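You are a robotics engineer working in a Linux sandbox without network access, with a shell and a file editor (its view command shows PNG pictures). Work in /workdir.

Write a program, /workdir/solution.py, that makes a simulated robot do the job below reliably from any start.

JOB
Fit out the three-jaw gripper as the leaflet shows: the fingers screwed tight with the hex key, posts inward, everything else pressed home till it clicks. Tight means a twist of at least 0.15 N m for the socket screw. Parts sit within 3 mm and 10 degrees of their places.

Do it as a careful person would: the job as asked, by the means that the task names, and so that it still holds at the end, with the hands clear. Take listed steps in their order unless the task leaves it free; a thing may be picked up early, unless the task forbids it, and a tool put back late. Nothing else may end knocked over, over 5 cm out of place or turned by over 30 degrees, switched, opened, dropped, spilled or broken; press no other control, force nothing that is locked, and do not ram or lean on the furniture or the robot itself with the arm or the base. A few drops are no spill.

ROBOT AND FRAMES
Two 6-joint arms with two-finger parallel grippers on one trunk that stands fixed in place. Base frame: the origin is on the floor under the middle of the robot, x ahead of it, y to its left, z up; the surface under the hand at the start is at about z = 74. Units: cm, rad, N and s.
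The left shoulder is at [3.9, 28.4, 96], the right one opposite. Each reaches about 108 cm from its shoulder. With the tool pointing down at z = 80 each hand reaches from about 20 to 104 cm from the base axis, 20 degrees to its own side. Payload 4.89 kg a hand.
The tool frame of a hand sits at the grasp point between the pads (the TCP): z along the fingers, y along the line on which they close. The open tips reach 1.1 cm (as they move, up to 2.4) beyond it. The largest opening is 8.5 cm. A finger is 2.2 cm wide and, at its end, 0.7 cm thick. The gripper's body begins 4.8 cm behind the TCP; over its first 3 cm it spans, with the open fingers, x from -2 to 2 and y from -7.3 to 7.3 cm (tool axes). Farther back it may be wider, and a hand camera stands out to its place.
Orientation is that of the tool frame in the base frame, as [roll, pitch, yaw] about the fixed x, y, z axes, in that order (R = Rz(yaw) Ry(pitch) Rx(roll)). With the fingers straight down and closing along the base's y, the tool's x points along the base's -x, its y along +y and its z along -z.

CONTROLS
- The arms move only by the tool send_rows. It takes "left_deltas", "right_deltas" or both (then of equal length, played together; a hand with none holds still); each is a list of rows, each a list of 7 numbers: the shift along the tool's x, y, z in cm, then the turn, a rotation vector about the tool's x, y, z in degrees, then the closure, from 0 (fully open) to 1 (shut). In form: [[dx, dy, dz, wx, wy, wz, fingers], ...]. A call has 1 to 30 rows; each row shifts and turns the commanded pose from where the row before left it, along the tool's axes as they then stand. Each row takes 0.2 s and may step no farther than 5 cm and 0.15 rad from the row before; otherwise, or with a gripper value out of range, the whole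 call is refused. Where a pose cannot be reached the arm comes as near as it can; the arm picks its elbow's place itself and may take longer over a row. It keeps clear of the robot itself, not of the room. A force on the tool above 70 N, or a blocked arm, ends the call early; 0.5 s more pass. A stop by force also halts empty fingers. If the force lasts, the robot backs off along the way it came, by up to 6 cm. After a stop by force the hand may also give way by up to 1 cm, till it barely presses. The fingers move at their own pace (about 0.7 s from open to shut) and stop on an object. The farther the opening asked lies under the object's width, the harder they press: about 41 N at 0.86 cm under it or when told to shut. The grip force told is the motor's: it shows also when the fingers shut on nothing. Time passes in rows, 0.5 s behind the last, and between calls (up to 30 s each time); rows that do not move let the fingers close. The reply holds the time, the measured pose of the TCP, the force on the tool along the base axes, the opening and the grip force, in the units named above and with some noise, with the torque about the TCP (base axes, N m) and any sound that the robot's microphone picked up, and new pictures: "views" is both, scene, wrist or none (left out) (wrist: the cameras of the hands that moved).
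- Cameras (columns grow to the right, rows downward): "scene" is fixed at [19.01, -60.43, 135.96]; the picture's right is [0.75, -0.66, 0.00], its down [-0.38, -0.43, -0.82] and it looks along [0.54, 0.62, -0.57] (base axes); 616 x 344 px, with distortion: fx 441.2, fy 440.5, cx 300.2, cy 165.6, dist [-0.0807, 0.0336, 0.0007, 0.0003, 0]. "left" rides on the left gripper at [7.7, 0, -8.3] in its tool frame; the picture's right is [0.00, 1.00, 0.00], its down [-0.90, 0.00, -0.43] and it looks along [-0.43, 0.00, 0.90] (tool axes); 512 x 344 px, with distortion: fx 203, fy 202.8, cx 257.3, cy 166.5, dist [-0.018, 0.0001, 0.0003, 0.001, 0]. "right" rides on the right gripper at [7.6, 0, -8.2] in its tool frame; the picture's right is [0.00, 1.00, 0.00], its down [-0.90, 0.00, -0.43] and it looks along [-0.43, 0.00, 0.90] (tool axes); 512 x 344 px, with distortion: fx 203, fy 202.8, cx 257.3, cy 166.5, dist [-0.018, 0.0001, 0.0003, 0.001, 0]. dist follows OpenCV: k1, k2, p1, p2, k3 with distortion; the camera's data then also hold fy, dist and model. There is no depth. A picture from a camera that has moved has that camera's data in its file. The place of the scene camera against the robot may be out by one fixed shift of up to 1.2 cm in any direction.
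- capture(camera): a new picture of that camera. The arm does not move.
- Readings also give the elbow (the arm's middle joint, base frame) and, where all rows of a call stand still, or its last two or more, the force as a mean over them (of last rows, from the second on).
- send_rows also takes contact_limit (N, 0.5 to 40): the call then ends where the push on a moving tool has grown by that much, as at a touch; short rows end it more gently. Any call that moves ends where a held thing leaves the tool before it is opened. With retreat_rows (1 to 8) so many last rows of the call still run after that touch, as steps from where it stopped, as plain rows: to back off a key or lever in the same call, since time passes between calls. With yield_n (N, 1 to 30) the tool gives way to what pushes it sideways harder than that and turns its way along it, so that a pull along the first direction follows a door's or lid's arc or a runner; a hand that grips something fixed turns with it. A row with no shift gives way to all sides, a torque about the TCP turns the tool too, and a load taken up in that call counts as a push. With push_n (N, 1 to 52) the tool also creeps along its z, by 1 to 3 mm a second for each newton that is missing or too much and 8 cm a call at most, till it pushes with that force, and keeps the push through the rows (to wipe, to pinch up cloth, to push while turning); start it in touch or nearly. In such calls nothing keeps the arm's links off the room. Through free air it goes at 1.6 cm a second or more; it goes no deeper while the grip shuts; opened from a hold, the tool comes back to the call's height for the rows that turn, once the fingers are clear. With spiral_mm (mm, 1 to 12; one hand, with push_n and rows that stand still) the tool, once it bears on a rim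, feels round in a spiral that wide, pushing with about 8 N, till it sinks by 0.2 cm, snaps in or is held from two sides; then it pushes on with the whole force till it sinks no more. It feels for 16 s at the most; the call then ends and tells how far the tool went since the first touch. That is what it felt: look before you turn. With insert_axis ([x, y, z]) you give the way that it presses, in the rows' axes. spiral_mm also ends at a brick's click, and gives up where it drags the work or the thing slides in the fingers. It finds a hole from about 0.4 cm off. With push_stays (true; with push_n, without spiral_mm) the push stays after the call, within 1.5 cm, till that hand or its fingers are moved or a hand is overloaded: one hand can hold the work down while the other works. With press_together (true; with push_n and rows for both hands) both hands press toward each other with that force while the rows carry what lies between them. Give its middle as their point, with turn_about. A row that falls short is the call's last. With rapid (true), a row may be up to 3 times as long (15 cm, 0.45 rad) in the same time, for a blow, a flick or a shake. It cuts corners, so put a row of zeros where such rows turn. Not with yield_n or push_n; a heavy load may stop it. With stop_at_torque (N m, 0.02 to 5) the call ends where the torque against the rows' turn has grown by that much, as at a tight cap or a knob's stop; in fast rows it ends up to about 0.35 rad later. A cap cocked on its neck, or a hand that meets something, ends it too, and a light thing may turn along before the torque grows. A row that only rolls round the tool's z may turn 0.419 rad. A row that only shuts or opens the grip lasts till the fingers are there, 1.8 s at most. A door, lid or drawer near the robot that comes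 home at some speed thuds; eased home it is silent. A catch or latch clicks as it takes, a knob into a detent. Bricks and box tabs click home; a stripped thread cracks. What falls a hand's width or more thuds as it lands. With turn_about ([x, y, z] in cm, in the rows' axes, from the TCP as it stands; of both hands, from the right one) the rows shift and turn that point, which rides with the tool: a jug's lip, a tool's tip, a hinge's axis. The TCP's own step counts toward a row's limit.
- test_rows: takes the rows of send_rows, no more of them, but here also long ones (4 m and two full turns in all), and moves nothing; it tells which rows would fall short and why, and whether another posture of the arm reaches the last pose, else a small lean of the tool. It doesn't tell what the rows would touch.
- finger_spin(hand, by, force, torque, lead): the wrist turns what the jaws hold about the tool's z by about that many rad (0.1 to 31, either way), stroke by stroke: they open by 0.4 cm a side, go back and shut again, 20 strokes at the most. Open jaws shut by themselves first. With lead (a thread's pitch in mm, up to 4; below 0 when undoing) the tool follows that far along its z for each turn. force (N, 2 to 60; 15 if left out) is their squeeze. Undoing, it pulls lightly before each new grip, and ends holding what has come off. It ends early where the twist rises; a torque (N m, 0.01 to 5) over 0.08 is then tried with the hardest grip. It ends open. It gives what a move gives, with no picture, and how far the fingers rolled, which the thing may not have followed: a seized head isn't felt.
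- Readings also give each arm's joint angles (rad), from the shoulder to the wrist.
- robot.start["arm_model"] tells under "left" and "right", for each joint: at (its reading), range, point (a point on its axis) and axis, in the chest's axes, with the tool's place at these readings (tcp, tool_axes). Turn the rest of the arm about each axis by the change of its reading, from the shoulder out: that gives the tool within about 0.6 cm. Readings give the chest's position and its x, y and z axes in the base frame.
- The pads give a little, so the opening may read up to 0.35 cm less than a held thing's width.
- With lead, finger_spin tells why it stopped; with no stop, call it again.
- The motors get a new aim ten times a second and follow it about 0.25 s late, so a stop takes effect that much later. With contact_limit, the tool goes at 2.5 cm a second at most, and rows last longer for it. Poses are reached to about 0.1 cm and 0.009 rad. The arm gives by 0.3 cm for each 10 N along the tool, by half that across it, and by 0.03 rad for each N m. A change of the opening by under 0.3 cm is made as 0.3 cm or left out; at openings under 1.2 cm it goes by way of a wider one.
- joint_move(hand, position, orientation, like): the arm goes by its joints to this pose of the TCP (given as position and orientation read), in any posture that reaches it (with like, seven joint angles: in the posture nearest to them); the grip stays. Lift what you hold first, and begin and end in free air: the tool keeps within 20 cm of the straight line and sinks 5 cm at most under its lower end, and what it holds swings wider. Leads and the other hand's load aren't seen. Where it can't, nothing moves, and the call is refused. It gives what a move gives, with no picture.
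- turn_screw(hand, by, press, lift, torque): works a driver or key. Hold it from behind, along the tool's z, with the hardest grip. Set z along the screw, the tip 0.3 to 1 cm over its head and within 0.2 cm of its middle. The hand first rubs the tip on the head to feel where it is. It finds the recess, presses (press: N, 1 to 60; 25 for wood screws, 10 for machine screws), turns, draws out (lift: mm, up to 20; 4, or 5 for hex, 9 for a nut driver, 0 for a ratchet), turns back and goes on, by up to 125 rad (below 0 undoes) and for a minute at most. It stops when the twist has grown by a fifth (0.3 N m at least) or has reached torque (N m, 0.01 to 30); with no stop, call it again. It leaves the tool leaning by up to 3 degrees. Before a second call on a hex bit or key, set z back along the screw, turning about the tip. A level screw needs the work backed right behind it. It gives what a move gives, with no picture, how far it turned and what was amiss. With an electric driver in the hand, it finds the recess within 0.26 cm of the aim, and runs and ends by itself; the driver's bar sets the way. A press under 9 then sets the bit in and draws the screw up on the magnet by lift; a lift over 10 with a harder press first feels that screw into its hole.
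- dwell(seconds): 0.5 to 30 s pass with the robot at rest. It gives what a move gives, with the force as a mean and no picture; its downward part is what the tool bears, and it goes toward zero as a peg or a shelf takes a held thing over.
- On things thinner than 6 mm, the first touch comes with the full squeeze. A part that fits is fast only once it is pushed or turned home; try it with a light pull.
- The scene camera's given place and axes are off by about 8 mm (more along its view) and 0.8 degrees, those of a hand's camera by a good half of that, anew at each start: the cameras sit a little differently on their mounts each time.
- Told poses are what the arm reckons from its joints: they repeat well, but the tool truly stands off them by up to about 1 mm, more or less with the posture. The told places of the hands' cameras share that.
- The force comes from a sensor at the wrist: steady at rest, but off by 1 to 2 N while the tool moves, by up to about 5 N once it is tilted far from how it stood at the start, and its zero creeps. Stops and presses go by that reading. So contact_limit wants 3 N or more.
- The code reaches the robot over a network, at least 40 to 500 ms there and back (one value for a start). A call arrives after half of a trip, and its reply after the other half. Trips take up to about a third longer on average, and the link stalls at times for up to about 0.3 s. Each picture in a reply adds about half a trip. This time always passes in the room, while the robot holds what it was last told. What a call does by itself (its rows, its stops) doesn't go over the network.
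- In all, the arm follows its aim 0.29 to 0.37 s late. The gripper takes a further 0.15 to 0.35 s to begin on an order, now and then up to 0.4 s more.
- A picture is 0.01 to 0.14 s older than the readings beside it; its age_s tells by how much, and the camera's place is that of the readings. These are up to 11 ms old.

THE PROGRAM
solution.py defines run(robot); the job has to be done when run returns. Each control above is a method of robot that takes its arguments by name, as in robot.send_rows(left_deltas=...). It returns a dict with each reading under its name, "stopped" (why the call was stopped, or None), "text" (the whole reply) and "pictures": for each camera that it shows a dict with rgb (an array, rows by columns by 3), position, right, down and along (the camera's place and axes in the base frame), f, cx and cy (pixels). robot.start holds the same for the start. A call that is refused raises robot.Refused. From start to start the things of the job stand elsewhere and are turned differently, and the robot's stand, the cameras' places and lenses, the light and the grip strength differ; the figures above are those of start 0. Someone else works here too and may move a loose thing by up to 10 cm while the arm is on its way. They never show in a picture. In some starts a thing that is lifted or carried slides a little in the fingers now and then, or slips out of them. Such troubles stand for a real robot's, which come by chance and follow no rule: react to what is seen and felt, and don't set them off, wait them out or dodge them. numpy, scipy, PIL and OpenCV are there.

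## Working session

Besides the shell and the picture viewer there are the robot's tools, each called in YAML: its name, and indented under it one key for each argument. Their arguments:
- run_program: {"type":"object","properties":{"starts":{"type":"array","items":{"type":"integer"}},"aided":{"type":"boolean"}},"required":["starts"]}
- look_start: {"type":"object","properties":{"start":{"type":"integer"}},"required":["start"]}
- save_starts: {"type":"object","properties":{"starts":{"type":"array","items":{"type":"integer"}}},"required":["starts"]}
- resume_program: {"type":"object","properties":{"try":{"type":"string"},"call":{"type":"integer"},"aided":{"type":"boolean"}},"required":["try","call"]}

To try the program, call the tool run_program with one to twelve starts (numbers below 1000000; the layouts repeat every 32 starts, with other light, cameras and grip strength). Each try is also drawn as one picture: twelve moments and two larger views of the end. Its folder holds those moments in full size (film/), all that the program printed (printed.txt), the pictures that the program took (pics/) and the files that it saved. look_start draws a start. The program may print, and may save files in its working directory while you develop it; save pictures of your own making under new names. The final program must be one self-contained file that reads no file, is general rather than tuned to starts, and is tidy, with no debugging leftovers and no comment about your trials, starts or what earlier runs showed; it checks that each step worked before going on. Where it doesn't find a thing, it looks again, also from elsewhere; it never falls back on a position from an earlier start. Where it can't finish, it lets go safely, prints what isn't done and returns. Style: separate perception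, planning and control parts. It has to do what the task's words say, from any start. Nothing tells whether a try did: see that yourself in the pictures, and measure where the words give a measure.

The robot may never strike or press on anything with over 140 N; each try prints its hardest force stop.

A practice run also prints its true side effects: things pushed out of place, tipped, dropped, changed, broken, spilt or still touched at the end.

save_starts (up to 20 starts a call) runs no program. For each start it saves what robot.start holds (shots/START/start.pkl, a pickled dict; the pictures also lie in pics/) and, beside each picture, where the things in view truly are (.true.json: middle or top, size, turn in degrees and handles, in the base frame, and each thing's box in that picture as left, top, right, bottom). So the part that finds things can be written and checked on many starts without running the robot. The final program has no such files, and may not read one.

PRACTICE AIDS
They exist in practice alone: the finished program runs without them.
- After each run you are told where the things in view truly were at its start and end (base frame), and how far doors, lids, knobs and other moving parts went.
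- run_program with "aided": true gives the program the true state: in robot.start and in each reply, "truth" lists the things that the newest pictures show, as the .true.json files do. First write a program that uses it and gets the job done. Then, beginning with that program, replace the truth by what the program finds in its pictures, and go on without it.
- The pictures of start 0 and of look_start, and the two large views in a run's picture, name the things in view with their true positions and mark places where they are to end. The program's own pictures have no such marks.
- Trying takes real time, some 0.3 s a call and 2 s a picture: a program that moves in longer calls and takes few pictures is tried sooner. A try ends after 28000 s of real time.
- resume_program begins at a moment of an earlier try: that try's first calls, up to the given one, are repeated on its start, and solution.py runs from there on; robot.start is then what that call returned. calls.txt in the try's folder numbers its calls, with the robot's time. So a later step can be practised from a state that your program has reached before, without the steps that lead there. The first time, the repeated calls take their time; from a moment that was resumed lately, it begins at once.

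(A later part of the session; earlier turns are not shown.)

```bash
cd /workdir && cat summ.py lg.py && python3 summ.py 025 | cut -c1-900; cat /tmp/det_first.txt /tmp/det_firstall.txt /tmp/det_later.txt | cut -c1-200
```

```text
import sys,re,glob
# summ.py run-prefix : troubles per start
for d in sorted(glob.glob(f'runs/{sys.argv[1]}_*'),key=lambda d:int(d.split('start')[1])):
    L=open(d+'/log.txt').read().split('\n'); out=[]; step=''; n=''; pins=0
    for l in L:
        if l.startswith('#'): n=l.split()[0]
        elif l.startswith('====='):
            if 'recover' not in l: step=l[6:]
        elif l.startswith('PRINT') or 'Traceback' in l or 'Error' in l: out.append(f'{n} [{step}] {l[6:120]}')
        elif l.startswith('STOCK False'): out.append(f'{n} stock short')
        elif '>>' in l and re.search(r'thud|crack|leaves|left the|slid|70 N|above|blocked|knock',l): out.append(f'{n} [{step}] {l.strip()[:150]}')
    print('==',d,[l for l in L if l.startswith('real')])
    for o in out: print('   ',o)
import sys,re
# lg.py run start from to
d=f'runs/{sys.argv[1]}_start{sys.argv[2]}'; a,b=int(sys.argv[3]),int(sys.argv[4]); n=0; insearch=False
for l in open(d+'/log.txt').read().split('\n'):
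    if l.startswith('#'): n=int(l.split()[0][1:])
    if not a<=n<=b: continue
    if 'force on the tool changed by as much' in l: print('     *contact', 'heard' in l and l.split('/')[0].strip() or ''); continue
    if '>> taken' in l or ' capture ' in l: continue
    if "'views': 'wrist'" in l and l.count('|')==2: continue
    l=re.sub(r"'turn_about': \[[^]]*\]",'TA',l).replace("'contact_limit'",'CL').replace("'stop_at_torque'",'ST').replace("'views': 'wrist'",'V').replace('; the commanded pose is now the measured one','').replace(', ',',').replace('  t=',' t').replace('{} ','').replace("'",'')
    if l.startswith('STOCK'): l=l[:260]
    print(l[:230])
== runs/025_start0 ['real 2487.8535573482513 cpu 87.564239271']
    #42 [blue coupling] Trouble: the fingers did not close on the blue coupling
    #225 [pin] >> stopped in row 27 (left hand): the held thing left the tool; the commanded pose is now the measured one
    #225 [pin] Trouble: a move was stopped (stopped in row 27 (left hand): the held thing left the tool; the commanded pose is no
    #529 [tighten] Trouble: the screw binds before it is home
== runs/025_start6 ['real 2116.7105684280396 cpu 42.107203304']
    #60 [blue coupling] >> heard: snap / stopped in row 2 (left hand): the force on the tool passed its limit at 70 N (the readings are from after the stop); the commanded po
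== runs/025_start7 ['real 2283.5118696689606 cpu 57.070180504']
    #14 stock short
    #243 [screw] >> stopped in row 8 (right hand): the held thing left the tool; the commanded pose is now the measured one
    #243 [screw] Trouble: a move was stopped (stopped in row 8 (right hand): the held thing left the tool; the commanded pose is no
== runs/025_start8 ['real 3761.596125125885 cpu 217.665419832']
    #23 [] >> stopped in row 11 (left hand): the force on the tool passed its limit at 70 N (the readings are from after the stop); the commanded pose is now the
    #212 [pin] >> stopped in row 21 (right hand): the held thing left the tool; the commanded pose is now the measured one
    #212 [pin] Trouble: a move was stopped (stopped in row 21 (right hand): the held thing left the tool; the commanded pose is n
    #333 [screw] Trouble: the screw could not be handed over
    #427 [screw] Trouble: no good grip on a screw was found
    #488 [screw] Trouble: no good grip on a screw was found
    #549 [screw] Trouble: no good grip on a screw was found
    #610 [screw] Trouble: no good grip on a screw was found
    #671 [screw] Trouble: no good grip on a screw was found
    #732 [screw] Trouble: no good grip on a screw was found
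    #793 [screw] Trouble: no good grip on a screw was found
    #854 [screw] Trouble: no good grip on a screw was found
    #915 [screw] Trouble: no good grip on a screw was found
    #976 [screw] Trouble: no good grip on a screw was found
    #1037 [screw] Trouble: no good grip on a screw was found
    #1098 [screw] Trouble: no good grip on a screw was found
== runs/025_start9 ['real 3422.1423778533936 cpu 193.377479589']
    #288 [screw] >> stopped in row 8 (left hand): the held thing left the tool; the commanded pose is now the measured one
    #288 [screw] Trouble: a move was stopped (stopped in row 8 (left hand): the held thing left the tool; the commanded pose is now
    #379 [screw] Trouble: no good grip on a screw was found
    #444 [screw] Trouble: no good grip on a screw was found
    #509 [screw] Trouble: no good grip on a screw was found
    #574 [screw] Trouble: no good grip on a screw was found
    #639 [screw] Trouble: no good grip on a screw was found
    #704 [screw] Trouble: no good grip on a screw was found
    #769 [screw] Trouble: no good grip on a screw was found
    #834 [screw] Trouble: no good grip on a screw was found
    #899 [screw] Trouble: no good grip on a screw was found
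    #964 [screw] Trouble: no good grip on a screw was found
    #1029 [screw] Trouble: no good grip on a screw was found
    #1094 [screw] Trouble: no good grip on a screw was found
== runs/025_start11 ['real 2539.674437522888 cpu 102.369964583']
    #21 [blue coupling] >> stopped in row 1 (right hand): the held thing left the tool; the commanded pose is now the measured one
    #21 [blue coupling] Trouble: a move was stopped (stopped in row 1 (right hand): the held thing left the tool; the commanded pose is no
    #63 [red coupling] >> stopped in row 29 (left hand): the held thing left the tool; the commanded pose is now the measured one
    #63 [red coupling] Trouble: a move was stopped (stopped in row 29 (left hand): the held thing left the tool; the commanded pose is no
    #445 [tighten] Trouble: the screw binds before it is home
== runs/025_start16 ['real 3284.9320528507233 cpu 137.429413538']
    #798 [key back] Trouble: the key did not go into its holder
    #805 [key back] >> stopped in row 8 (right hand): the held thing left the tool; the commanded pose is now the measured one
    #805 [key back] Trouble: a move was stopped (stopped in row 8 (right hand): the held thing left the tool; the commanded pose is no
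    #821 [key back] Trouble: the fingers did not close on the loose key
    #837 [key back] Trouble: the fingers did not close on the loose key
    #854 [key back] Trouble: the fingers did not close on the loose key
    #871 [key back] Trouble: the fingers did not close on the loose key
    #888 [key back] Trouble: the fingers did not close on the loose key
    #905 [key back] Trouble: the fingers did not close on the loose key
    #922 [key back] Trouble: the fingers did not close on the loose key
    #939 [key back] Trouble: the fingers did not close on the loose key
    #956 [key back] Trouble: the fingers did not close on the loose key
    #974 [key back] Trouble: the fingers did not close on the loose key
== runs/025_start21 ['real 3325.050844669342 cpu 121.40320528']
    #102 [pusher] >> stopped in row 11 (right hand): the held thing left the tool; the commanded pose is now the measured one
    #102 [pusher] Trouble: a move was stopped (stopped in row 11 (right hand): the held thing left the tool; the commanded pose is n
    #143 [pin] >> stopped in row 7 (left hand): the held thing left the tool; the commanded pose is now the measured one
    #143 [pin] Trouble: a move was stopped (stopped in row 7 (left hand): the held thing left the tool; the commanded pose is now
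    #224 [pin] >> stopped in row 8 (left hand): the held thing left the tool; the commanded pose is now the measured one
    #224 [pin] Trouble: a move was stopped (stopped in row 8 (left hand): the held thing left the tool; the commanded pose is now
    #570 [tighten] Trouble: the screw binds before it is home
    #666 [tighten] Trouble: the screw binds before it is home
== runs/025_start27 ['real 1710.0473365783691 cpu 293.924770432']
    #156 [pin] Trouble: the fingers did not close on the pin
    #230 [pin] Trouble: there is no room to grip the pin
    #240 [pin] Trouble: there is no room to grip the pin
    #250 [pin] Trouble: there is no room to grip the pin
    #260 [pin] Trouble: there is no room to grip the pin
    #270 [pin] Trouble: there is no room to grip the pin
    #280 [pin] Trouble: there is no room to grip the pin
    #290 [pin] Trouble: there is no room to grip the pin
    #300 [pin] Trouble: there is no room to grip the pin
    #310 [pin] Trouble: there is no room to grip the pin
    #320 [pin] Trouble: there is no room to grip the pin
    #330 [pin] Trouble: there is no room to grip the pin
    #340 [pin] Trouble: there is no room to grip the pin
== runs/025_start28 ['real 2273.3325488567352 cpu 66.347623675']
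    #31 [blue coupling] Trouble: the fingers did not close on the blue coupling
== runs/025_start29 ['real 3441.5831065177917 cpu 128.666770431']
    #227 [pin] Trouble: the fingers did not close on the pin
    #628 [pad] Trouble: no good grip on a pad was found
    #681 [pad] Trouble: no good grip on a pad was found
    #763 [pad] Trouble: no good grip on a pad was found
    #814 [pad] Trouble: no good grip on a pad was found
    #865 [pad] Trouble: no good grip on a pad was found
    #912 [pad] >> stopped in row 22 (right hand): the held thing left the tool; the commanded pose is now the measured one
    #912 [pad] Trouble: a move was stopped (stopped in row 22 (right hand): the held thing left the tool; the commanded pose is n
== runs/025_start30 ['real 2628.3838319778442 cpu 71.03521565']
    #396 [tighten] Trouble: the screw binds before it is home
    #489 [tighten] Trouble: the screw binds before it is home
    #517 [tighten] >> stopped in row 11 (right hand): the held thing left the tool; the commanded pose is now the measured one
    #517 [tighten] Trouble: a move was stopped (stopped in row 11 (right hand): the held thing left the tool; the commanded pose is n
    #631 [pad] >> stopped in row 1 (right hand): the held thing left the tool; the commanded pose is now the measured one
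    #631 [pad] Trouble: a move was stopped (stopped in row 1 (right hand): the held thing left the tool; the commanded pose is no
023_start0 #1 12s 16/16 key57 blu36 red46 pad62 pad62 pus60 pad57 fin48 fin47 fin47 pin38 pin38 pin32 scr40 scr34 scr32
023_start12 #1 13s 16/16 key53 blu43 red51 pus62 pad60 pad56 pad54 fin57 fin55 fin52 pin51 pin49 pin41 scr40 scr38 scr23
023_start16 #1 12s 16/16 key50 blu40 red52 pad59 pad58 pus57 pad54 fin44 fin40 fin39 pin42 pin42 pin40 scr37 scr33 scr24
023_start18 #1 12s 16/16 key53 blu31 red49 pad62 pus62 pad57 pad55 fin56 fin54 fin52 pin40 pin37 pin32 scr42 scr37 scr36
023_start19 #1 11s 16/16 key31 blu29 red42 pad63 pad63 pad61 pus57 fin56 fin50 fin49 pin37 pin35 pin33 scr40 scr39 scr39
      key (0, 0) [-10.4 -23.9   5.5] q0.31 [-0.84 -0.27  0.  ] tilt 0 true 0
023_start2 #1 11s 16/16 key52 blu32 red39 pad61 pad60 pad60 pus56 fin55 fin50 fin49 pin41 pin40 pin31 scr45 scr40 scr37
      blue coupling (90, 0) [ 1.7 32.3  1.1] q0.32 [-0.18 -0.27  0.3 ] tilt 86 true 90
023_start20 #1 12s 16/16 key56 blu43 red48 pad63 pus62 pad62 pad59 fin58 fin56 fin52 pin40 pin36 pin31 scr45 scr39 scr36
      pin (90, 0) [ 23.9 -47.8   0.5] q0.31 [ 22.68 -39.14  -0.5 ] tilt 90 true 60
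      MISSED dowel pin [ 1.3 -8.7  1. ] tilt 60
023_start4 #1 12s 16/16 key49 blu32 red39 pus61 pad56 pad55 pad54 fin44 fin43 fin30 pin38 pin38 pin35 scr38 scr36 scr35
      pin (90, 0) [7.2 6.3 1.5] q0.38 [ 0.15 -0.01  0.17] tilt 117 true 90
023_start6 #1 13s 16/16 key49 blu35 red53 pad61 pad55 pad53 pus52 fin53 fin51 fin47 pin48 pin40 pin40 scr32 scr30 scr25
      screw (90, 0) [-1.   7.9  1.5] q0.25 [-0.99 -0.06  0.2 ] tilt 67 true 81
023_start7 #1 14s 16/16 key51 blu30 red40 pad62 pus58 pad58 pad58 fin56 fin55 fin50 pin40 pin30 pin23 scr42 scr38 scr36
      pin (90, 0) [ 23.7 -48.9   0.5] q0.23 [ 22.09 -36.83  -0.  ] tilt 90 true 90
      MISSED dowel pin [-2.3  8.5  1.1] tilt 58
023_start8 #1 12s 16/16 key49 blu27 red44 pad60 pad60 pad57 pus41 fin49 fin47 fin36 pin39 pin36 pin25 scr42 scr41 scr34
      pin (90, 0) [ 4.3 -9.1  0.8] q0.25 [ 0.06 -0.07 -0.1 ] tilt 90 true 109
023_start9 #1 12s 16/16 key56 blu35 red43 pad63 pad60 pus57 pad56 fin51 fin49 fin48 pin42 pin34 pin32 scr40 scr39 scr33
023_start0 #1 33s 16/16 key57 blu36 red46 pad62 pad62 pus60 pad57 fin47 fin48 fin47 pin38 pin38 pin32 scr40 scr34 scr32
023_start12 #1 32s 16/16 key53 blu43 red51 pus62 pad60 pad56 pad54 fin57 fin55 fin52 pin51 pin49 pin41 scr40 scr38 scr23
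023_start16 #1 198s 16/16 key50 blu40 red52 pad59 pad58 pus57 pad54 fin44 fin40 fin39 pin42 pin42 pin40 scr37 scr33 scr24
023_start18 #1 186s 16/16 key53 blu31 red49 pad62 pus62 pad57 pad55 fin56 fin54 fin52 pin40 pin37 pin32 scr42 scr37 scr36
023_start19 #1 47s 16/16 key31 blu29 red42 pad63 pad63 pad61 pus57 fin56 fin49 fin50 pin37 pin35 pin33 scr40 scr39 scr39
      key (0, 0) [-10.4 -23.9   5.5] q0.31 [-0.84 -0.27  0.  ] tilt 0 true 0
023_start2 #1 42s 16/16 key52 blu32 red39 pad61 pad60 pad60 pus56 fin55 fin50 fin49 pin41 pin40 pin31 scr45 scr40 scr37
      blue coupling (90, 0) [ 1.7 32.3  1.1] q0.32 [-0.18 -0.27  0.3 ] tilt 86 true 90
023_start20 #1 45s 16/16 key56 blu43 red48 pad63 pus62 pad62 pad59 fin58 fin56 fin52 pin40 pin36 pin31 scr45 scr39 scr36
      pin (90, 0) [ 23.9 -47.8   0.5] q0.31 [ 22.68 -39.14  -0.5 ] tilt 90 true 60
      MISSED dowel pin [ 1.3 -8.7  1. ] tilt 60
023_start4 #1 39s 16/16 key49 blu32 red39 pus61 pad56 pad55 pad54 fin44 fin43 fin30 pin38 pin38 pin35 scr38 scr36 scr35
      pin (90, 0) [7.2 6.3 1.5] q0.38 [ 0.15 -0.01  0.17] tilt 117 true 90
023_start6 #1 63s 16/16 key49 blu34 red53 pad61 pad55 pad53 pus52 fin53 fin51 fin47 pin48 pin40 pin40 scr32 scr30 scr25
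      screw (90, 0) [-1.   7.9  1.5] q0.25 [-0.99 -0.06  0.2 ] tilt 67 true 81
023_start7 #1 63s 16/16 key51 blu30 red40 pad62 pus58 pad58 pad58 fin56 fin55 fin50 pin40 pin30 pin23 scr42 scr38 scr36
      pin (90, 0) [ 23.7 -48.9   0.5] q0.23 [ 22.09 -36.83  -0.  ] tilt 90 true 90
      MISSED dowel pin [-2.3  8.5  1.1] tilt 58
023_start8 #1 27s 16/16 key49 blu27 red44 pad60 pad60 pad57 pus41 fin49 fin47 fin36 pin39 pin36 pin25 scr42 scr41 scr34
      pin (90, 0) [ 4.3 -9.1  0.8] q0.25 [ 0.06 -0.07 -0.1 ] tilt 90 true 109
023_start9 #1 28s 16/16 key56 blu32 red43 pad63 pad60 pus57 pad56 fin51 fin48 fin49 pin42 pin34 pin32 scr40 scr33 scr39
023_start0 #59 24s 15/15 key52 red40 pad60 pus59 pad56 pad56 fin48 fin46 fin42 pin41 pin37 pin36 scr36 scr35 scr29
023_start16 #307 7s 6/6 key49 pad58 pad55 pad54 scr34 scr36
      screw (90, 0) [-11.2 -13.2   0.6] q0.36 [0.1  0.32 0.07] tilt 83 true 81
023_start2 #34 36s 16/16 key54 blu34 red42 pad60 pad58 pad58 pus53 fin54 fin50 fin44 pin43 pin40 pin36 scr43 scr36 scr35
023_start20 #58 41s 15/15 key54 red48 pad62 pad59 pus59 pad57 fin57 fin51 fin52 pin40 pin35 pin25 scr35 scr40 scr40
      pin (90, 0) [ 23.8 -47.9   0.5] q0.25 [ 22.62 -39.19  -0.5 ] tilt 90 true 60
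      MISSED dowel pin [ 1.3 -8.7  1. ] tilt 60
023_start6 #70 28s 15/15 key50 red50 pad59 pad57 pad56 pus53 fin50 fin46 fin46 pin48 pin43 pin42 scr38 scr34 scr33
023_start7 #30 119s 16/16 key50 blu38 red41 pad60 pad60 pus59 pad58 fin53 fin51 fin51 pin38 pin34 pin25 scr44 scr38 scr37
023_start8 #263 110s 11/11 key46 pad59 pad58 pad57 fin50 fin45 fin33 pin35 scr37 scr36 scr38
023_start9 #17 26s 16/16 key56 blu34 red43 pad60 pad60 pad56 pus55 fin51 fin48 fin47 pin40 pin36 pin35 scr39 scr38 scr39
024_start1 #117 28s 15/16 loo32 blu37 red34 pus59 pad58 pad56* pad40* fin52 fin48* pin42 pin39 pin39 scr36 scr35 scr31
      loose key (90, 90) [-10.4 -20.    0.9] q0.32 [ 0.83 -4.14 -4.05] tilt 90 true 180
      pad (90, 0) [-16.4  20.6   0.9] q0.40 [-0.01 -0.12 -0.3 ] tilt 90 true 135
      MISSED tee-handle hex key [-11.2 -15.9   5. ] tilt 180
024_start12 #118 26s 15/16 loo48 red48 pus57 pad56 pad48* pad39* fin61* fin54* fin45* pin48 pin44 pin43 scr39 scr35 scr22
      finger (90, -90) [  3.3 -10.9   1.2] q0.61 [ 0.01 -0.11  0.31] tilt 95 true 96
024_start13 #116 27s 16/16 loo36 blu37 red43 pad61 pad58* pus57 pad58* fin52* fin50* fin40* pin39 pin35 pin35 scr43 scr40 scr38
024_start18 #116 22s 15/16 loo51 red47 pad60* pus60 pad35* pad31* fin58* fin54 fin53* pin38 pin36 pin31 scr39 scr38 scr34*
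      loose key (90, 90) [ -2.2 -48.3   0.9] q0.51 [9. 9. 9.] tilt 90 true -1
      pad (90, 0) [ 22.9 -34.6   0.9] q0.31 [-0.34 -0.29 -0.  ] tilt 90 true 90
024_start19 #122 28s 15/16 blu34 red44 pus57 pad56* pad55* pad54* fin54* fin46* fin45* pin37 pin36 pin36 scr41 scr37 scr36
024_start3 #108 25s 15/16 loo45* blu36 red41 pad59* pad59 pus57* fin56* fin52* fin50 pin43 pin42 pin12* scr41 scr40 scr40
      pin (0, 0) [ -2.4 -38.1   1.3] q0.12 [-11.89 -63.6    0.85] tilt 0 true 90
024_start4 #112 23s 15/16 loo37 red34* pad56* pad55* pus54 pad52 fin49* fin43* fin25 pin39 pin34 pin29 scr37 scr35 scr35
024_start5 #115 24s 16/16 loo36 blu36 red44 pad60 pus59 pad54* pad54* fin48* fin41* fin29* pin34 pin32 pin27 scr40 scr36 scr13
      loose key (90, 90) [-10.5  -6.4   2. ] q0.36 [-0.34  0.1  -0.24] tilt 91 true 97
      screw (90, 0) [-14.6 -37.    0.6] q0.13 [  2.44 -22.27   0.07] tilt 83 true 81
```

```bash
cd /workdir && python3 lg.py 025 8 12 30; echo ......; python3 lg.py 025 8 318 385
```

```text
#12 t40.0 {V} | r[7] [57.08,-3.42,86.52] lean[-0.1,-0.1] yaw-0.1 F[0.9,-0.9,1.2] Tz0.01 g8.51/0.1 PIC10 
#13 t42.5 {V} | r[7] [57.07,-3.42,86.5] lean[0.1,-0.0] yaw90.2 F[-0.2,-0.7,0.0] Tz0.0 g8.51/0.0 PIC11 
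#14 t44.9 {V} | r[7] [57.09,-3.41,86.51] lean[-0.0,0.1] yaw179.0 F[0.9,0.4,0.6] Tz0.0 g8.51/0.0 PIC12 
STOCK True key49 blu27 red44 pad60 pad59 pad57 pus42 fin49 fin46 fin35 pin39 pin35 pin25 scr42 scr41 scr35
FRAME {left: array([57.5,-3. ,74. ]),right: array([57.51,-2.99,74.  ])}
#15 t68.9 | r[25] [47.94,-45.95,101.89] lean[0.1,-0.2] yaw-0.2 F[-0.1,0.4,-0.9] Tz0.01 g8.51/0.0 
#16 t73.2 {V} | l[14] [44.53,4.14,84.77] lean[-0.1,-0.1] yaw-3.9 F[-0.2,0.1,0.2] Tz0.02 g4.29/0.1 PIC13 
TRUE sight same=True q=0.35 (90,0) head=87 pin [-12.1   7.1   0.5] err [ 0.05 -0.01 -0.  ] yaw 176.0 tilt 90
GRIP left pin (90,0) ready False held [-0.7   0.    1.98] w 2.7 4.3
#17 t75.0 | l[2] [44.63,4.13,81.4] lean[-0.1,0.0] yaw-3.3 F[0.8,0.0,0.5] Tz0.03 g4.29/0.1 
#18 t79.5 {CL: 4} | l[16] [44.69,4.1,76.21] lean[-0.1,-0.1] yaw-3.4 F[0.3,0.3,1.2] Tz0.0 g4.29/0.0 
     *contact 
#19 t80.6 | l[1] [44.71,4.11,76.31] lean[-0.1,-0.1] yaw-3.4 F[0.1,0.0,0.7] Tz0.02 g4.29/0.1 
#20 t82.8 | l[1] [44.73,4.13,76.39] lean[-0.0,0.0] yaw-3.3 F[0.0,1.0,3.3] Tz0.0 g2.66/34.0 
#21 t84.5 | l[4] [44.63,4.15,82.49] lean[-0.1,0.0] yaw-3.3 F[0.0,-0.1,-0.6] Tz0.01 g2.66/34.6 
LAY pin off 0
#22 t87.7 | l[11] [37.22,19.64,78.49] lean[0.1,-0.1] yaw-14.8 F[0.0,0.1,0.1] Tz0.01 g2.66/33.4 
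#23 t90.8 {CL: 4} | l[11] [37.37,19.58,76.39] lean[0.1,-0.1] yaw-14.8 F[-0.4,0.4,0.9] Tz0.0 g2.66/34.2 
      >> stopped in row 11 (left hand): the force on the tool passed its limit at 70 N (the readings are from after the stop)
#24 t91.8 | l[1] [37.37,19.57,76.39] lean[0.1,-0.1] yaw-14.8 F[-0.2,0.1,-0.1] Tz0.01 g2.66/33.7 
#25 t93.5 | l[1] [37.38,19.57,76.4] lean[0.1,-0.1] yaw-14.8 F[-0.6,-0.1,0.2] Tz0.01 g3.89/0.1 
#26 t95.2 | l[4] [37.32,19.61,82.44] lean[0.1,-0.1] yaw-14.8 F[-0.2,0.3,-0.6] Tz-0.01 g3.89/0.0 
===== blue coupling
#27 t100.3 {V} | l[20] [56.3,31.48,84.53] lean[0.1,-0.1] yaw83.6 F[0.0,0.2,0.1] Tz0.01 g3.15/0.1 PIC14 
TRUE sight same=True q=0.32 (90,0) head=80 blue coupling [-1.2 35.5  0.8] err [-0.02  0.06 -0.  ] yaw -98.0 tilt 90
GRIP left blue coupling (90,0) ready True held [-1.    0.    1.72] w 1.6 3.2
#28 t102.1 | l[2] [56.08,31.4,81.53] lean[0.1,0.0] yaw80.1 F[0.0,-0.2,0.1] Tz0.03 g3.15/0.0 
#29 t106.0 {CL: 4} | l[15] [56.1,31.41,76.61] lean[0.1,-0.1] yaw80.1 F[-0.2,0.0,0.1] Tz0.01 g3.15/0.1 
#30 t107.5 | l[1] [56.1,31.41,76.61] lean[0.1,-0.1] yaw80.1 F[-0.3,0.1,0.3] Tz0.0 g1.81/33.7 
......
#318 t882.7 {push_n: 6} | r[4] [63.61,-3.03,86.54] lean[0.3,0.1] yaw14.9 F[-1.9,-0.4,6.6] Tz0.01 g0.0/23.4 
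#319 t884.2 | r[3] [63.6,-3.03,90.3] lean[0.3,0.1] yaw14.9 F[0.1,-0.7,-0.1] Tz-0.01 g0.0/27.1 
TRUE pressed proud=-0.01 screw [6.1 0.  8.7] err [0.   0.01 0.  ] yaw 89.0 tilt 0
===== screw
#321 t888.3 | r[13] [47.99,-45.99,101.95] lean[0.2,0.1] yaw-0.1 F[0.4,0.3,-0.6] Tz0.0 g0.0/27.2 
#322 t892.2 {V} | l[15] [41.12,4.86,84.41] lean[0.2,0.2] yaw-72.0 F[0.2,0.4,-0.5] Tz0.0 g2.48/0.2 PIC55 
TRUE sight same=True q=0.38 (90,0) head=-72 screw [-16.1   6.9   0.6] err [0.02 0.01 0.07] yaw 108.0 tilt 81
GRIP left screw (90,0) ready True held [-1.09  0.    1.92] w 0.78 2.38
#323 t893.9 | l[2] [41.07,4.94,81.43] lean[0.2,0.3] yaw-72.0 F[0.0,0.2,0.2] Tz0.0 g2.48/0.1 
#324 t898.2 {CL: 4} | l[16] [41.07,4.87,76.43] lean[0.2,0.1] yaw-72.0 F[0.3,0.3,0.5] Tz0.01 g1.89/0.4 
     *contact 
#325 t899.2 | l[1] [41.08,4.88,76.42] lean[0.2,0.1] yaw-72.0 F[-0.2,0.1,-0.5] Tz0.01 g2.41/0.1 
#326 t901.0 | l[1] [41.01,4.91,76.46] lean[0.2,0.1] yaw-72.0 F[-0.1,0.3,0.4] Tz0.01 g0.59/32.9 
#327 t902.3 | l[2] [41.08,4.9,79.51] lean[0.2,0.1] yaw-71.9 F[0.1,-0.5,-1.5] Tz0.01 g0.59/32.5 
#328 t905.7 | l[12] [42.51,7.12,79.14] lean[-38.0,-0.1] yaw-89.7 F[-0.3,-0.6,-1.1] Tz0.01 g0.59/32.9 
#329 t910.4 | r[16] [42.56,0.96,82.61] lean[44.8,0.1] yaw-0.1 F[0.5,-0.9,0.7] Tz-0.09 g3.07/0.0 
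#330 t913.2 {CL: 5} | r[8] [42.57,3.01,80.57] lean[44.9,0.1] yaw-0.2 F[0.3,-0.8,0.5] Tz-0.11 g3.07/0.0 
#331 t915.0 | r[1] [42.58,3.0,80.58] lean[44.9,0.1] yaw-0.2 F[0.2,-0.8,0.5] Tz-0.13 g0.0/27.6 
#332 t916.9 | r[1] [42.58,3.0,80.58] lean[44.9,0.1] yaw-0.2 F[0.4,-0.6,0.4] Tz-0.11 g3.07/0.0 
#333 t918.6 | r[3] [42.54,-4.06,87.45] lean[45.1,0.0] yaw-0.1 F[-0.9,-0.1,-0.1] Tz-0.24 g3.07/0.1 
PRINT Trouble: the screw could not be handed over
===== recover
#334 t919.9 | l[2] [42.45,8.94,81.53] lean[-38.1,-0.1] yaw-89.7 F[0.0,-1.4,-2.0] Tz-0.04 g0.59/31.9 
#335 t921.2 | r[2] [42.54,-6.19,89.55] lean[45.2,-0.2] yaw-0.2 F[-0.5,-0.8,-0.2] Tz-0.2 g3.07/0.1 
LAY screw off 1
#336 t924.6 | r[12] [47.99,-46.07,101.86] lean[0.3,0.3] yaw-0.3 F[-0.1,0.1,0.0] Tz0.01 g3.07/0.0 
#337 t929.2 | l[18] [38.76,6.39,78.97] lean[4.2,7.0] yaw-31.0 F[-0.4,1.0,4.7] Tz0.03 g0.59/32.3 
#338 t930.5 {CL: 4} | l[12] [38.78,6.37,78.97] lean[4.2,7.0] yaw-31.0 F[0.6,0.4,0.1] Tz0.02 g0.59/33.3 
     *contact 
#339 t931.6 | l[1] [38.77,6.38,78.97] lean[4.2,7.0] yaw-31.0 F[0.3,0.6,-0.5] Tz0.03 g0.59/32.7 
#340 t932.9 | l[1] [38.77,6.38,78.97] lean[4.2,7.0] yaw-31.0 F[0.0,0.8,-0.6] Tz0.03 g1.81/0.0 
#341 t934.6 | l[4] [39.46,5.91,84.95] lean[4.2,7.0] yaw-31.0 F[0.2,1.2,-0.7] Tz0.01 g1.81/0.1 
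#346 t949.8 | r[9] [48.01,-46.03,101.97] lean[-0.1,-0.1] yaw0.1 F[-0.4,0.9,-0.2] Tz0.0 g8.51/0.1 
#347 t954.0 {V} | l[16] [57.59,-3.0,90.44] lean[0.1,0.2] yaw90.2 F[0.0,0.4,-0.9] Tz0.0 g8.47/0.0 PIC60 
#348 t956.4 {V} | l[7] [57.6,-3.01,90.48] lean[0.2,0.3] yaw0.0 F[-0.1,0.4,-0.6] Tz0.02 g8.47/0.1 PIC61 
#349 t958.8 {V} | l[7] [57.49,-2.95,90.46] lean[0.3,0.0] yaw-90.0 F[-0.2,-0.2,-0.7] Tz-0.01 g8.47/0.1 PIC62 
#350 t961.3 {V} | l[7] [57.52,-2.96,90.48] lean[0.2,0.1] yaw-178.8 F[0.3,0.1,-1.1] Tz0.01 g8.47/0.1 PIC63 
STOCK True key49 pad58 pad57 pad57 scr35 scr34(180,0)
===== screw
#351 t976.5 | l[30] [44.03,15.78,90.94] lean[-0.1,0.3] yaw52.7 F[0.6,0.0,-0.6] Tz0.0 g2.41/0.0 
#352 t978.2 {V} | l[4] [44.0,15.77,84.55] lean[-0.0,0.1] yaw52.6 F[0.5,0.0,0.0] Tz0.0 g2.41/0.0 PIC64 
TRUE sight same=True q=0.41 (90,0) head=-128 screw [-14.1  18.    0.6] unseen
GRIP left screw (90,0) ready True held [1.09 0.   1.92] w 0.78 2.38
#353 t979.8 | l[2] [44.01,15.76,81.56] lean[0.1,0.2] yaw52.1 F[0.1,-0.1,-0.1] Tz0.0 g2.41/0.0 
#354 t984.2 {CL: 4} | l[16] [43.96,15.78,76.43] lean[0.0,0.1] yaw52.1 F[0.8,0.4,-0.3] Tz-0.01 g2.41/0.1 
     *contact 
#355 t985.3 | l[1] [43.98,15.78,76.49] lean[0.0,0.1] yaw52.1 F[0.1,0.1,-0.7] Tz-0.01 g2.41/0.1 
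#356 t986.8 | l[1] [43.98,15.77,76.49] lean[0.0,0.1] yaw52.1 F[0.3,0.2,-0.6] Tz-0.01 g0.59/32.5 
#357 t988.2 | l[2] [43.97,15.87,79.48] lean[0.0,0.1] yaw52.1 F[0.1,-0.5,-2.0] Tz-0.03 g0.59/32.2 
#358 t992.1 | l[15] [41.01,3.07,79.23] lean[-38.0,0.2] yaw90.2 F[0.1,-0.8,-1.0] Tz-0.03 g0.59/32.6 
#359 t997.1 | r[15] [40.89,-3.22,82.47] lean[44.8,-0.0] yaw0.1 F[0.4,-0.8,1.4] Tz-0.12 g3.07/0.1 
#360 t999.5 {CL: 5} | r[8] [40.94,-1.15,80.47] lean[44.8,-0.1] yaw0.0 F[0.0,0.1,0.2] Tz-0.14 g3.07/0.0 
#361 t1001.3 | r[1] [40.94,-1.15,80.51] lean[44.9,-0.1] yaw0.1 F[-0.6,0.3,1.3] Tz-0.22 g1.33/33.9 
#362 t1002.7 | l[1] [41.03,3.08,79.2] lean[-37.9,0.2] yaw90.2 F[0.0,-0.9,-1.4] Tz-0.02 g2.18/0.1 
#363 t1007.8 | l[21] [49.98,35.01,102.05] lean[0.1,0.2] yaw0.1 F[-0.2,0.0,-0.5] Tz-0.01 g2.18/0.2 
HELD screw None
#365 t1013.8 | r[23] [54.37,2.41,87.88] lean[-0.4,-0.1] yaw105.1 F[0.7,-0.5,-0.6] Tz0.0 g1.33/34.0 
#366 t1016.8 {CL: 4} | r[13] [54.39,2.38,86.02] lean[-0.3,-0.2] yaw105.1 F[0.6,1.2,0.5] Tz0.02 g1.11/33.6 
     *contact 
#367 t1018.3 | r[1] [54.37,2.37,86.05] lean[-0.3,-0.2] yaw105.0 F[0.2,0.0,0.1] Tz0.0 g2.55/0.1 
#368 t1019.9 | r[3] [54.33,2.42,90.05] lean[-0.3,-0.2] yaw105.0 F[0.6,-0.3,-0.8] Tz-0.01 g2.55/0.0 
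#369 t1021.2 | r[2] [54.42,2.36,88.58] lean[-0.3,-0.2] yaw105.1 F[-0.4,-0.2,-0.1] Tz0.01 g2.55/0.0 
#370 t1022.9 | r[1] [54.43,2.33,88.57] lean[-0.3,-0.2] yaw105.0 F[-0.6,-0.7,-0.1] Tz0.01 g0.0/27.0 
#371 t1026.3 {CL: 4} | r[14] [54.41,2.31,86.54] lean[-0.3,-0.2] yaw105.0 F[-1.0,-0.7,0.7] Tz0.0 g0.0/24.6 
     *contact 
#372 t1028.2 {push_n: 6} | r[4] [54.41,2.31,86.53] lean[-0.3,-0.2] yaw105.0 F[-2.2,-1.9,6.7] Tz-0.01 g0.0/24.0 
#373 t1029.7 | r[3] [54.39,2.31,90.24] lean[-0.3,-0.2] yaw105.0 F[1.1,-0.5,-0.1] Tz-0.01 g0.0/27.0 
TRUE pressed proud=-0.02 screw [-3.   5.3  8.7] unseen
===== screw
#375 t1034.2 | r[15] [48.03,-45.94,102.26] lean[-0.2,0.1] yaw0.3 F[0.0,-0.2,-1.3] Tz0.0 g0.0/27.4 
#376 t1035.7 | r[3] [48.04,-45.93,101.9] lean[-0.2,0.2] yaw0.4 F[-0.3,0.4,-0.2] Tz0.0 g0.0/27.4 
#377 t1039.6 {V} | l[13] [36.5,7.64,85.06] lean[-5.8,-10.1] yaw-29.7 F[0.2,-0.8,-0.5] Tz-0.01 g2.89/0.1 PIC67 
TRUE sight same=False q=0.35 (90,0) head=149 screw [-18.7   9.4   0.6] unseen
#378 t1042.8 {V} | l[9] [38.86,6.3,84.51] lean[0.0,0.2] yaw-30.3 F[0.0,0.0,-0.1] Tz-0.01 g2.89/0.0 PIC68 
TRUE sight same=True q=0.24 (90,0) head=150 screw [-18.6   9.3   0.6] unseen
GRIP left screw (90,0) ready False held [ 0.   -0.    1.98] w 1.3 2.83
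#379 t1044.4 | l[2] [38.9,6.27,81.52] lean[0.0,0.2] yaw-30.3 F[0.1,0.0,-0.6] Tz-0.01 g2.89/0.1 
#380 t1048.8 {CL: 4} | l[16] [38.9,6.25,76.37] lean[0.0,0.2] yaw-30.3 F[0.2,-0.1,-0.2] Tz-0.01 g2.89/0.0 
     *contact 
#381 t1050.0 | l[1] [38.91,6.25,76.47] lean[0.0,0.2] yaw-30.3 F[0.2,-0.1,-0.5] Tz-0.01 g2.89/0.0 
#382 t1051.7 | l[1] [38.91,6.24,76.47] lean[0.0,0.2] yaw-30.3 F[0.2,0.1,-0.7] Tz-0.01 g1.33/33.8 
#383 t1053.0 | l[2] [38.85,6.29,79.52] lean[0.0,0.2] yaw-30.3 F[0.3,-0.4,-1.6] Tz-0.03 g1.33/33.8 
LAY screw off 1
#384 t1055.3 | l[7] [39.24,6.13,78.66] lean[-3.7,-6.9] yaw-30.9 F[0.4,-0.4,-1.0] Tz-0.01 g1.33/34.0 
#385 t1058.2 {CL: 4} | l[11] [39.26,6.13,76.65] lean[-3.7,-6.9] yaw-30.9 F[0.7,-1.0,-0.6] Tz-0.01 g1.33/33.9 
     *contact 
```

```bash
cd /workdir && python3 lg.py 025 8 385 440 | grep -v "^#.*[0-9] |" ; echo; python3 lg.py 025 9 280 380 | grep -v "^#.*[0-9] |"; grep -l "passed its limit" runs/*/log.txt
```

```text
#385 t1058.2 {CL: 4} | l[11] [39.26,6.13,76.65] lean[-3.7,-6.9] yaw-30.9 F[0.7,-1.0,-0.6] Tz-0.01 g1.33/33.9 
     *contact 
#389 t1065.5 {V} | l[9] [40.43,5.38,84.49] lean[0.3,0.1] yaw-30.5 F[0.2,-0.2,-0.7] Tz0.0 g2.52/0.1 PIC69 
TRUE sight same=False q=0.28 (180,0) head=-1 screw [-18.8   9.5   1.4] unseen
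#390 t1068.8 {V} | l[9] [36.99,7.49,85.08] lean[-5.7,-10.2] yaw-29.9 F[-0.1,-0.7,-0.9] Tz0.01 g2.92/0.0 PIC70 
TRUE sight same=False q=0.35 (90,0) head=149 screw [-18.1   9.1   0.6] unseen
#391 t1072.0 {V} | l[9] [39.48,6.01,84.53] lean[0.0,0.2] yaw-30.3 F[0.5,0.0,-0.4] Tz0.0 g2.92/0.1 PIC71 
TRUE sight same=True q=0.23 (90,0) head=151 screw [-18.1   9.1   0.6] unseen
GRIP left screw (90,0) ready False held [0.   0.   1.98] w 1.3 2.83
#393 t1078.1 {CL: 4} | l[16] [39.44,6.1,76.39] lean[0.0,0.2] yaw-28.7 F[0.5,-0.3,-0.1] Tz0.0 g2.92/0.1 
     *contact 
LAY screw off 1
#398 t1087.4 {CL: 4} | l[11] [39.22,6.09,76.65] lean[-3.7,-6.8] yaw-30.8 F[0.1,-0.6,-0.9] Tz0.01 g1.33/33.7 
     *contact 
#402 t1094.9 {V} | l[9] [40.43,5.36,84.44] lean[0.4,0.2] yaw-30.4 F[0.5,0.1,-0.8] Tz0.0 g2.52/0.0 PIC72 
TRUE sight same=False q=0.33 (180,0) head=36 screw [-18.6   9.4   1.4] unseen
#403 t1098.1 {V} | l[9] [37.1,7.34,85.09] lean[-6.3,-10.4] yaw-30.3 F[0.1,-0.3,-0.7] Tz-0.01 g2.92/0.1 PIC73 
TRUE sight same=False q=0.35 (90,0) head=150 screw [-18.    9.    0.6] unseen
#404 t1101.2 {V} | l[9] [39.52,5.93,84.5] lean[-0.1,-0.2] yaw-29.9 F[0.3,0.0,-0.8] Tz-0.01 g2.92/0.0 PIC74 
TRUE sight same=True q=0.25 (90,0) head=150 screw [-17.9   9.    0.6] unseen
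GRIP left screw (90,0) ready False held [0.   0.   1.98] w 1.3 2.83
#406 t1107.3 {CL: 4} | l[16] [39.71,5.85,76.36] lean[-0.1,-0.2] yaw-29.9 F[0.8,0.1,-0.1] Tz-0.01 g2.92/0.1 
     *contact 
LAY screw off 1
#411 t1116.8 {CL: 4} | l[11] [39.32,6.08,76.63] lean[-4.2,-6.9] yaw-31.1 F[0.2,-0.4,0.1] Tz0.0 g1.29/33.7 
     *contact 
#415 t1124.5 {V} | l[9] [40.49,5.39,84.49] lean[-0.3,-0.0] yaw-31.1 F[0.4,0.1,-0.5] Tz0.01 g2.55/0.2 PIC75 
TRUE sight same=False q=0.30 (180,0) head=14 screw [-18.7   9.4   1.4] unseen
#416 t1127.8 {V} | l[9] [37.02,7.39,85.04] lean[-5.9,-10.6] yaw-30.1 F[0.4,-0.8,-0.7] Tz0.0 g2.96/0.0 PIC76 
TRUE sight same=False q=0.34 (90,0) head=150 screw [-18.1   9.    0.6] unseen
#417 t1130.9 {V} | l[9] [39.37,5.95,84.58] lean[-0.2,-0.2] yaw-29.7 F[0.2,0.0,-0.8] Tz-0.01 g2.96/0.0 PIC77 
TRUE sight same=True q=0.25 (90,0) head=152 screw [-18.    9.    0.6] unseen
GRIP left screw (90,0) ready False held [-0.    0.    1.98] w 1.3 2.83
#419 t1137.0 {CL: 4} | l[16] [39.55,5.98,76.4] lean[-0.1,-0.2] yaw-28.2 F[0.8,-0.4,0.2] Tz-0.01 g2.33/0.0 
     *contact 
LAY screw off 1
#424 t1146.8 {CL: 4} | l[11] [39.31,6.09,76.59] lean[-4.3,-6.9] yaw-31.3 F[-0.1,-0.6,-0.4] Tz0.0 g1.29/33.9 
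     *contact 
PRINT Trouble: no good grip on a screw was found
===== recover
#434 t1171.7 {V} | l[16] [57.46,-3.07,90.53] lean[-0.1,-0.1] yaw89.8 F[0.1,0.4,-0.8] Tz-0.02 g8.51/0.2 PIC82 
#435 t1174.1 {V} | l[7] [57.46,-3.08,90.55] lean[-0.2,0.1] yaw0.0 F[-0.1,0.0,-0.2] Tz-0.01 g8.51/0.0 PIC83 
#436 t1176.5 {V} | l[7] [57.49,-3.04,90.56] lean[-0.3,0.2] yaw-90.4 F[-0.1,-0.2,-0.7] Tz-0.02 g8.51/0.0 PIC84 
#437 t1180.1 {V} | l[13] [57.49,-3.03,90.56] lean[-0.1,-0.1] yaw-178.8 F[-0.3,-0.2,-1.2] Tz0.0 g8.51/0.0 PIC85 
STOCK True key48 pad58 pad58 pad58 scr35(180,0)
===== screw
#438 t1193.9 {V} | l[25] [37.08,7.24,84.99] lean[-5.9,-10.7] yaw-29.7 F[-0.3,-0.6,-0.6] Tz0.01 g2.92/0.1 PIC86 
TRUE sight same=False q=0.34 (90,0) head=150 screw [-17.9   9.    0.6] err [ 0.66 -0.36 -0.83] yaw -54.0 tilt 180
#439 t1197.0 {V} | l[9] [39.55,5.88,84.48] lean[-0.2,-0.3] yaw-29.8 F[0.4,0.2,-0.8] Tz-0.01 g2.92/0.1 PIC87 
TRUE sight same=True q=0.25 (90,0) head=151 screw [-17.9   8.9   0.6] err [ 0.66 -0.39 -0.83] yaw -54.0 tilt 180
GRIP left screw (90,0) ready False held [0.   0.   1.98] w 1.3 2.83

#282 t668.3 {CL: 5} | l[8] [34.95,12.99,82.29] lean[-45.1,0.3] yaw0.0 F[0.3,0.8,0.4] Tz-0.02 g3.08/0.1 
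HELD screw (array([-0.16, 0.01,-0.09]),42)
      >> stopped in row 8 (left hand): the held thing left the tool
PRINT Trouble: a move was stopped (stopped in row 8 (left hand): the held thing left the tool)
===== recover
#295 t697.8 {V} | l[16] [47.52,-2.93,90.48] lean[0.0,0.1] yaw89.9 F[0.5,-0.1,-0.5] Tz0.01 g8.51/0.1 PIC49 
#296 t699.9 {V} | l[7] [47.51,-2.93,90.5] lean[-0.0,0.2] yaw0.2 F[0.4,0.0,0.6] Tz0.0 g8.51/0.1 PIC50 
#297 t702.1 {V} | l[7] [47.51,-2.93,90.5] lean[0.2,0.2] yaw-89.8 F[0.4,-0.1,0.1] Tz0.0 g8.51/0.0 PIC51 
#298 t704.2 {V} | l[7] [47.51,-2.96,90.5] lean[0.1,0.2] yaw-179.0 F[0.6,-0.3,-0.2] Tz0.0 g8.51/0.0 PIC52 
STOCK True key56 pad60 pad59 pad57 scr36 scr25(180,0)
===== screw
#299 t717.8 {V} | l[28] [60.9,27.03,84.49] lean[-0.0,0.1] yaw5.2 F[0.1,0.4,0.4] Tz0.0 g2.36/0.0 PIC53 
TRUE sight same=True q=0.35 (90,0) head=5 screw [14.6 30.1  0.6] err [-0.06  0.09  0.07] yaw 123.0 tilt 81
GRIP left screw (90,0) ready True held [-1.09 -0.    1.92] w 0.78 2.38
#301 t723.3 {CL: 4} | l[16] [60.98,27.12,76.36] lean[-0.0,0.1] yaw5.2 F[1.0,-0.4,0.9] Tz0.0 g2.36/0.1 
     *contact 
#308 t740.6 {CL: 5} | r[8] [36.97,10.95,82.18] lean[44.7,0.2] yaw0.2 F[0.6,0.8,-0.5] Tz0.04 g3.11/0.1 
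HELD screw (array([-0.04,-0.06,-0.05]),43)
#314 t757.2 {CL: 4} | r[13] [44.41,2.39,85.58] lean[-0.3,0.0] yaw104.9 F[-0.7,0.8,0.1] Tz0.0 g1.28/33.9 
     *contact 
#319 t765.6 {CL: 4} | r[14] [44.41,2.42,86.54] lean[-0.3,0.0] yaw104.9 F[-0.5,0.4,0.9] Tz-0.01 g0.0/23.5 
     *contact 
#320 t767.1 {push_n: 6} | r[4] [44.42,2.42,86.53] lean[-0.3,-0.1] yaw105.0 F[-1.2,-0.4,5.2] Tz-0.02 g0.0/23.5 
TRUE pressed proud=-0.02 screw [-3.   5.3  8.7] err [ 0.04  0.05 -0.  ] yaw 179.0 tilt 0
===== screw
#325 t777.3 {V} | l[12] [31.92,14.97,85.15] lean[-6.1,-10.4] yaw-30.1 F[0.9,0.2,0.4] Tz-0.02 g2.88/0.1 PIC56 
TRUE sight same=False q=0.31 (90,0) head=147 screw [-13.2  16.7   0.6] err [ 0.68 -0.31 -0.83] yaw -134.0 tilt 180
#326 t780.1 {V} | l[9] [34.31,13.67,84.55] lean[-0.1,-0.2] yaw-33.6 F[0.2,-0.2,0.2] Tz0.01 g2.88/0.2 PIC57 
TRUE sight same=False q=0.28 (180,0) head=43 screw [-13.8  17.1   1.5] err [0.01 0.09 0.05] yaw -134.0 tilt 180
#327 t782.9 {V} | l[9] [31.85,15.09,85.12] lean[-6.1,-10.4] yaw-30.1 F[0.3,0.6,0.4] Tz-0.01 g2.88/0.0 PIC58 
TRUE sight same=False q=0.30 (90,0) head=147 screw [-13.1  16.6   0.6] err [ 0.74 -0.37 -0.83] yaw -134.0 tilt 180
GRIP left screw (90,0) ready False held [0.   0.   1.98] w 1.3 2.83
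#329 t789.7 {CL: 4} | l[16] [34.33,13.57,76.35] lean[-0.0,0.1] yaw-32.7 F[-0.4,0.7,0.6] Tz0.01 g2.88/0.1 
     *contact 
LAY screw off 1
#334 t798.0 {CL: 4} | l[11] [32.3,10.64,76.63] lean[-4.2,-7.1] yaw-30.7 F[0.6,-0.2,0.5] Tz0.0 g1.28/33.5 
     *contact 
#338 t804.4 {V} | l[9] [33.49,9.93,84.49] lean[-0.2,0.0] yaw-30.7 F[0.8,0.1,0.2] Tz0.01 g2.45/0.1 PIC59 
TRUE sight same=False q=0.32 (180,0) head=16 screw [-15.5  13.9   1.5] err [0.01 0.1  0.05] yaw -131.0 tilt 180
#339 t807.4 {V} | l[9] [30.22,11.9,85.09] lean[-5.9,-10.4] yaw-29.9 F[0.9,-0.2,0.5] Tz0.01 g2.84/0.1 PIC60 
TRUE sight same=False q=0.32 (90,0) head=147 screw [-14.8  13.4   0.6] err [ 0.74 -0.36 -0.83] yaw -131.0 tilt 180
#340 t810.2 {V} | l[9] [32.63,10.39,84.53] lean[-0.0,-0.1] yaw-32.4 F[0.1,0.4,-0.2] Tz0.0 g2.84/0.1 PIC61 
TRUE sight same=False q=0.27 (180,0) head=14 screw [-15.5  13.9   1.5] err [0.01 0.11 0.05] yaw -131.0 tilt 180
#341 t812.9 {V} | l[9] [30.19,11.92,85.08] lean[-6.0,-10.5] yaw-30.1 F[0.0,0.2,0.0] Tz0.0 g2.84/0.1 PIC62 
TRUE sight same=False q=0.32 (90,0) head=147 screw [-14.9  13.4   0.6] err [ 0.67 -0.33 -0.83] yaw -131.0 tilt 180
GRIP left screw (90,0) ready False held [0.   0.   1.98] w 1.3 2.83
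#343 t819.8 {CL: 4} | l[16] [32.57,10.44,76.34] lean[0.1,-0.0] yaw-33.2 F[-0.4,0.7,0.3] Tz0.01 g2.84/0.0 
     *contact 
LAY screw off 1
#348 t828.3 {CL: 4} | l[11] [32.22,10.67,76.59] lean[-4.1,-7.0] yaw-30.8 F[0.6,-0.1,0.7] Tz0.0 g1.28/33.6 
     *contact 
#352 t834.7 {V} | l[9] [33.39,9.94,84.49] lean[-0.1,-0.1] yaw-30.8 F[0.2,0.1,0.1] Tz0.01 g2.45/0.0 PIC63 
TRUE sight same=False q=0.29 (180,0) head=9 screw [-15.6  13.9   1.5] err [-0.01  0.1   0.05] yaw -129.0 tilt 180
#353 t837.6 {V} | l[9] [30.17,11.87,85.1] lean[-6.2,-10.4] yaw-29.8 F[1.2,0.7,0.1] Tz-0.04 g2.84/0.1 PIC64 
TRUE sight same=False q=0.33 (90,0) head=148 screw [-14.8  13.4   0.6] err [ 0.72 -0.33 -0.83] yaw -129.0 tilt 180
#354 t840.4 {V} | l[9] [32.65,10.51,84.55] lean[0.1,-0.0] yaw-31.7 F[0.7,0.6,0.6] Tz0.01 g2.84/0.0 PIC65 
TRUE sight same=False q=0.27 (180,0) head=10 screw [-15.6  13.9   1.5] err [-0.01  0.14  0.05] yaw -129.0 tilt 180
#355 t843.2 {V} | l[9] [30.1,11.95,85.1] lean[-6.0,-10.3] yaw-29.9 F[0.0,0.1,0.6] Tz0.0 g2.84/0.1 PIC66 
TRUE sight same=False q=0.30 (90,0) head=147 screw [-14.9  13.5   0.6] err [ 0.66 -0.29 -0.83] yaw -129.0 tilt 180
GRIP left screw (90,0) ready False held [0.   0.   1.98] w 1.3 2.83
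#357 t850.2 {CL: 4} | l[16] [32.57,10.48,76.34] lean[0.1,0.0] yaw-32.4 F[0.8,0.4,0.6] Tz0.01 g2.84/0.0 
     *contact 
LAY screw off 1
#362 t858.5 {CL: 4} | l[11] [32.24,10.67,76.59] lean[-4.2,-6.9] yaw-30.5 F[0.5,0.2,1.1] Tz0.0 g1.28/33.7 
     *contact 
#366 t864.9 {V} | l[9] [33.43,9.99,84.54] lean[0.1,-0.3] yaw-30.5 F[-0.1,-0.2,1.0] Tz0.01 g2.45/0.1 PIC67 
TRUE sight same=False q=0.31 (180,0) head=3 screw [-15.6  13.9   1.5] err [-0.02  0.13  0.05] yaw -128.0 tilt 180
#367 t867.8 {V} | l[9] [30.14,12.0,85.08] lean[-6.2,-10.5] yaw-30.2 F[0.5,-0.3,0.2] Tz0.01 g2.84/0.2 PIC68 
TRUE sight same=False q=0.33 (90,0) head=147 screw [-14.9  13.5   0.6] err [ 0.63 -0.29 -0.83] yaw -128.0 tilt 180
#368 t870.6 {V} | l[9] [32.51,10.46,84.51] lean[0.1,0.1] yaw-33.5 F[0.3,-0.2,0.3] Tz0.0 g2.84/0.1 PIC69 
TRUE sight same=False q=0.27 (180,0) head=26 screw [-15.6  13.9   1.5] err [-0.03  0.11  0.05] yaw -128.0 tilt 180
#369 t873.4 {V} | l[9] [30.13,11.92,85.08] lean[-6.2,-10.3] yaw-30.0 F[0.0,1.0,0.4] Tz-0.02 g2.84/0.0 PIC70 
TRUE sight same=False q=0.32 (90,0) head=149 screw [-14.9  13.4   0.6] err [ 0.66 -0.35 -0.83] yaw -128.0 tilt 180
GRIP left screw (90,0) ready False held [0.   0.   1.98] w 1.3 2.83
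#371 t880.3 {CL: 4} | l[16] [32.58,10.44,76.34] lean[-0.0,-0.2] yaw-31.4 F[0.3,-0.6,0.8] Tz0.01 g2.84/0.0 
     *contact 
LAY screw off 1
#376 t888.8 {CL: 4} | l[11] [32.25,10.64,76.62] lean[-4.1,-7.0] yaw-30.9 F[0.3,-0.1,0.4] Tz0.0 g1.28/33.8 
     *contact 
PRINT Trouble: no good grip on a screw was found
===== recover
runs/009_start27/log.txt
runs/023_start6/log.txt
runs/025_start6/log.txt
runs/025_start8/log.txt
```

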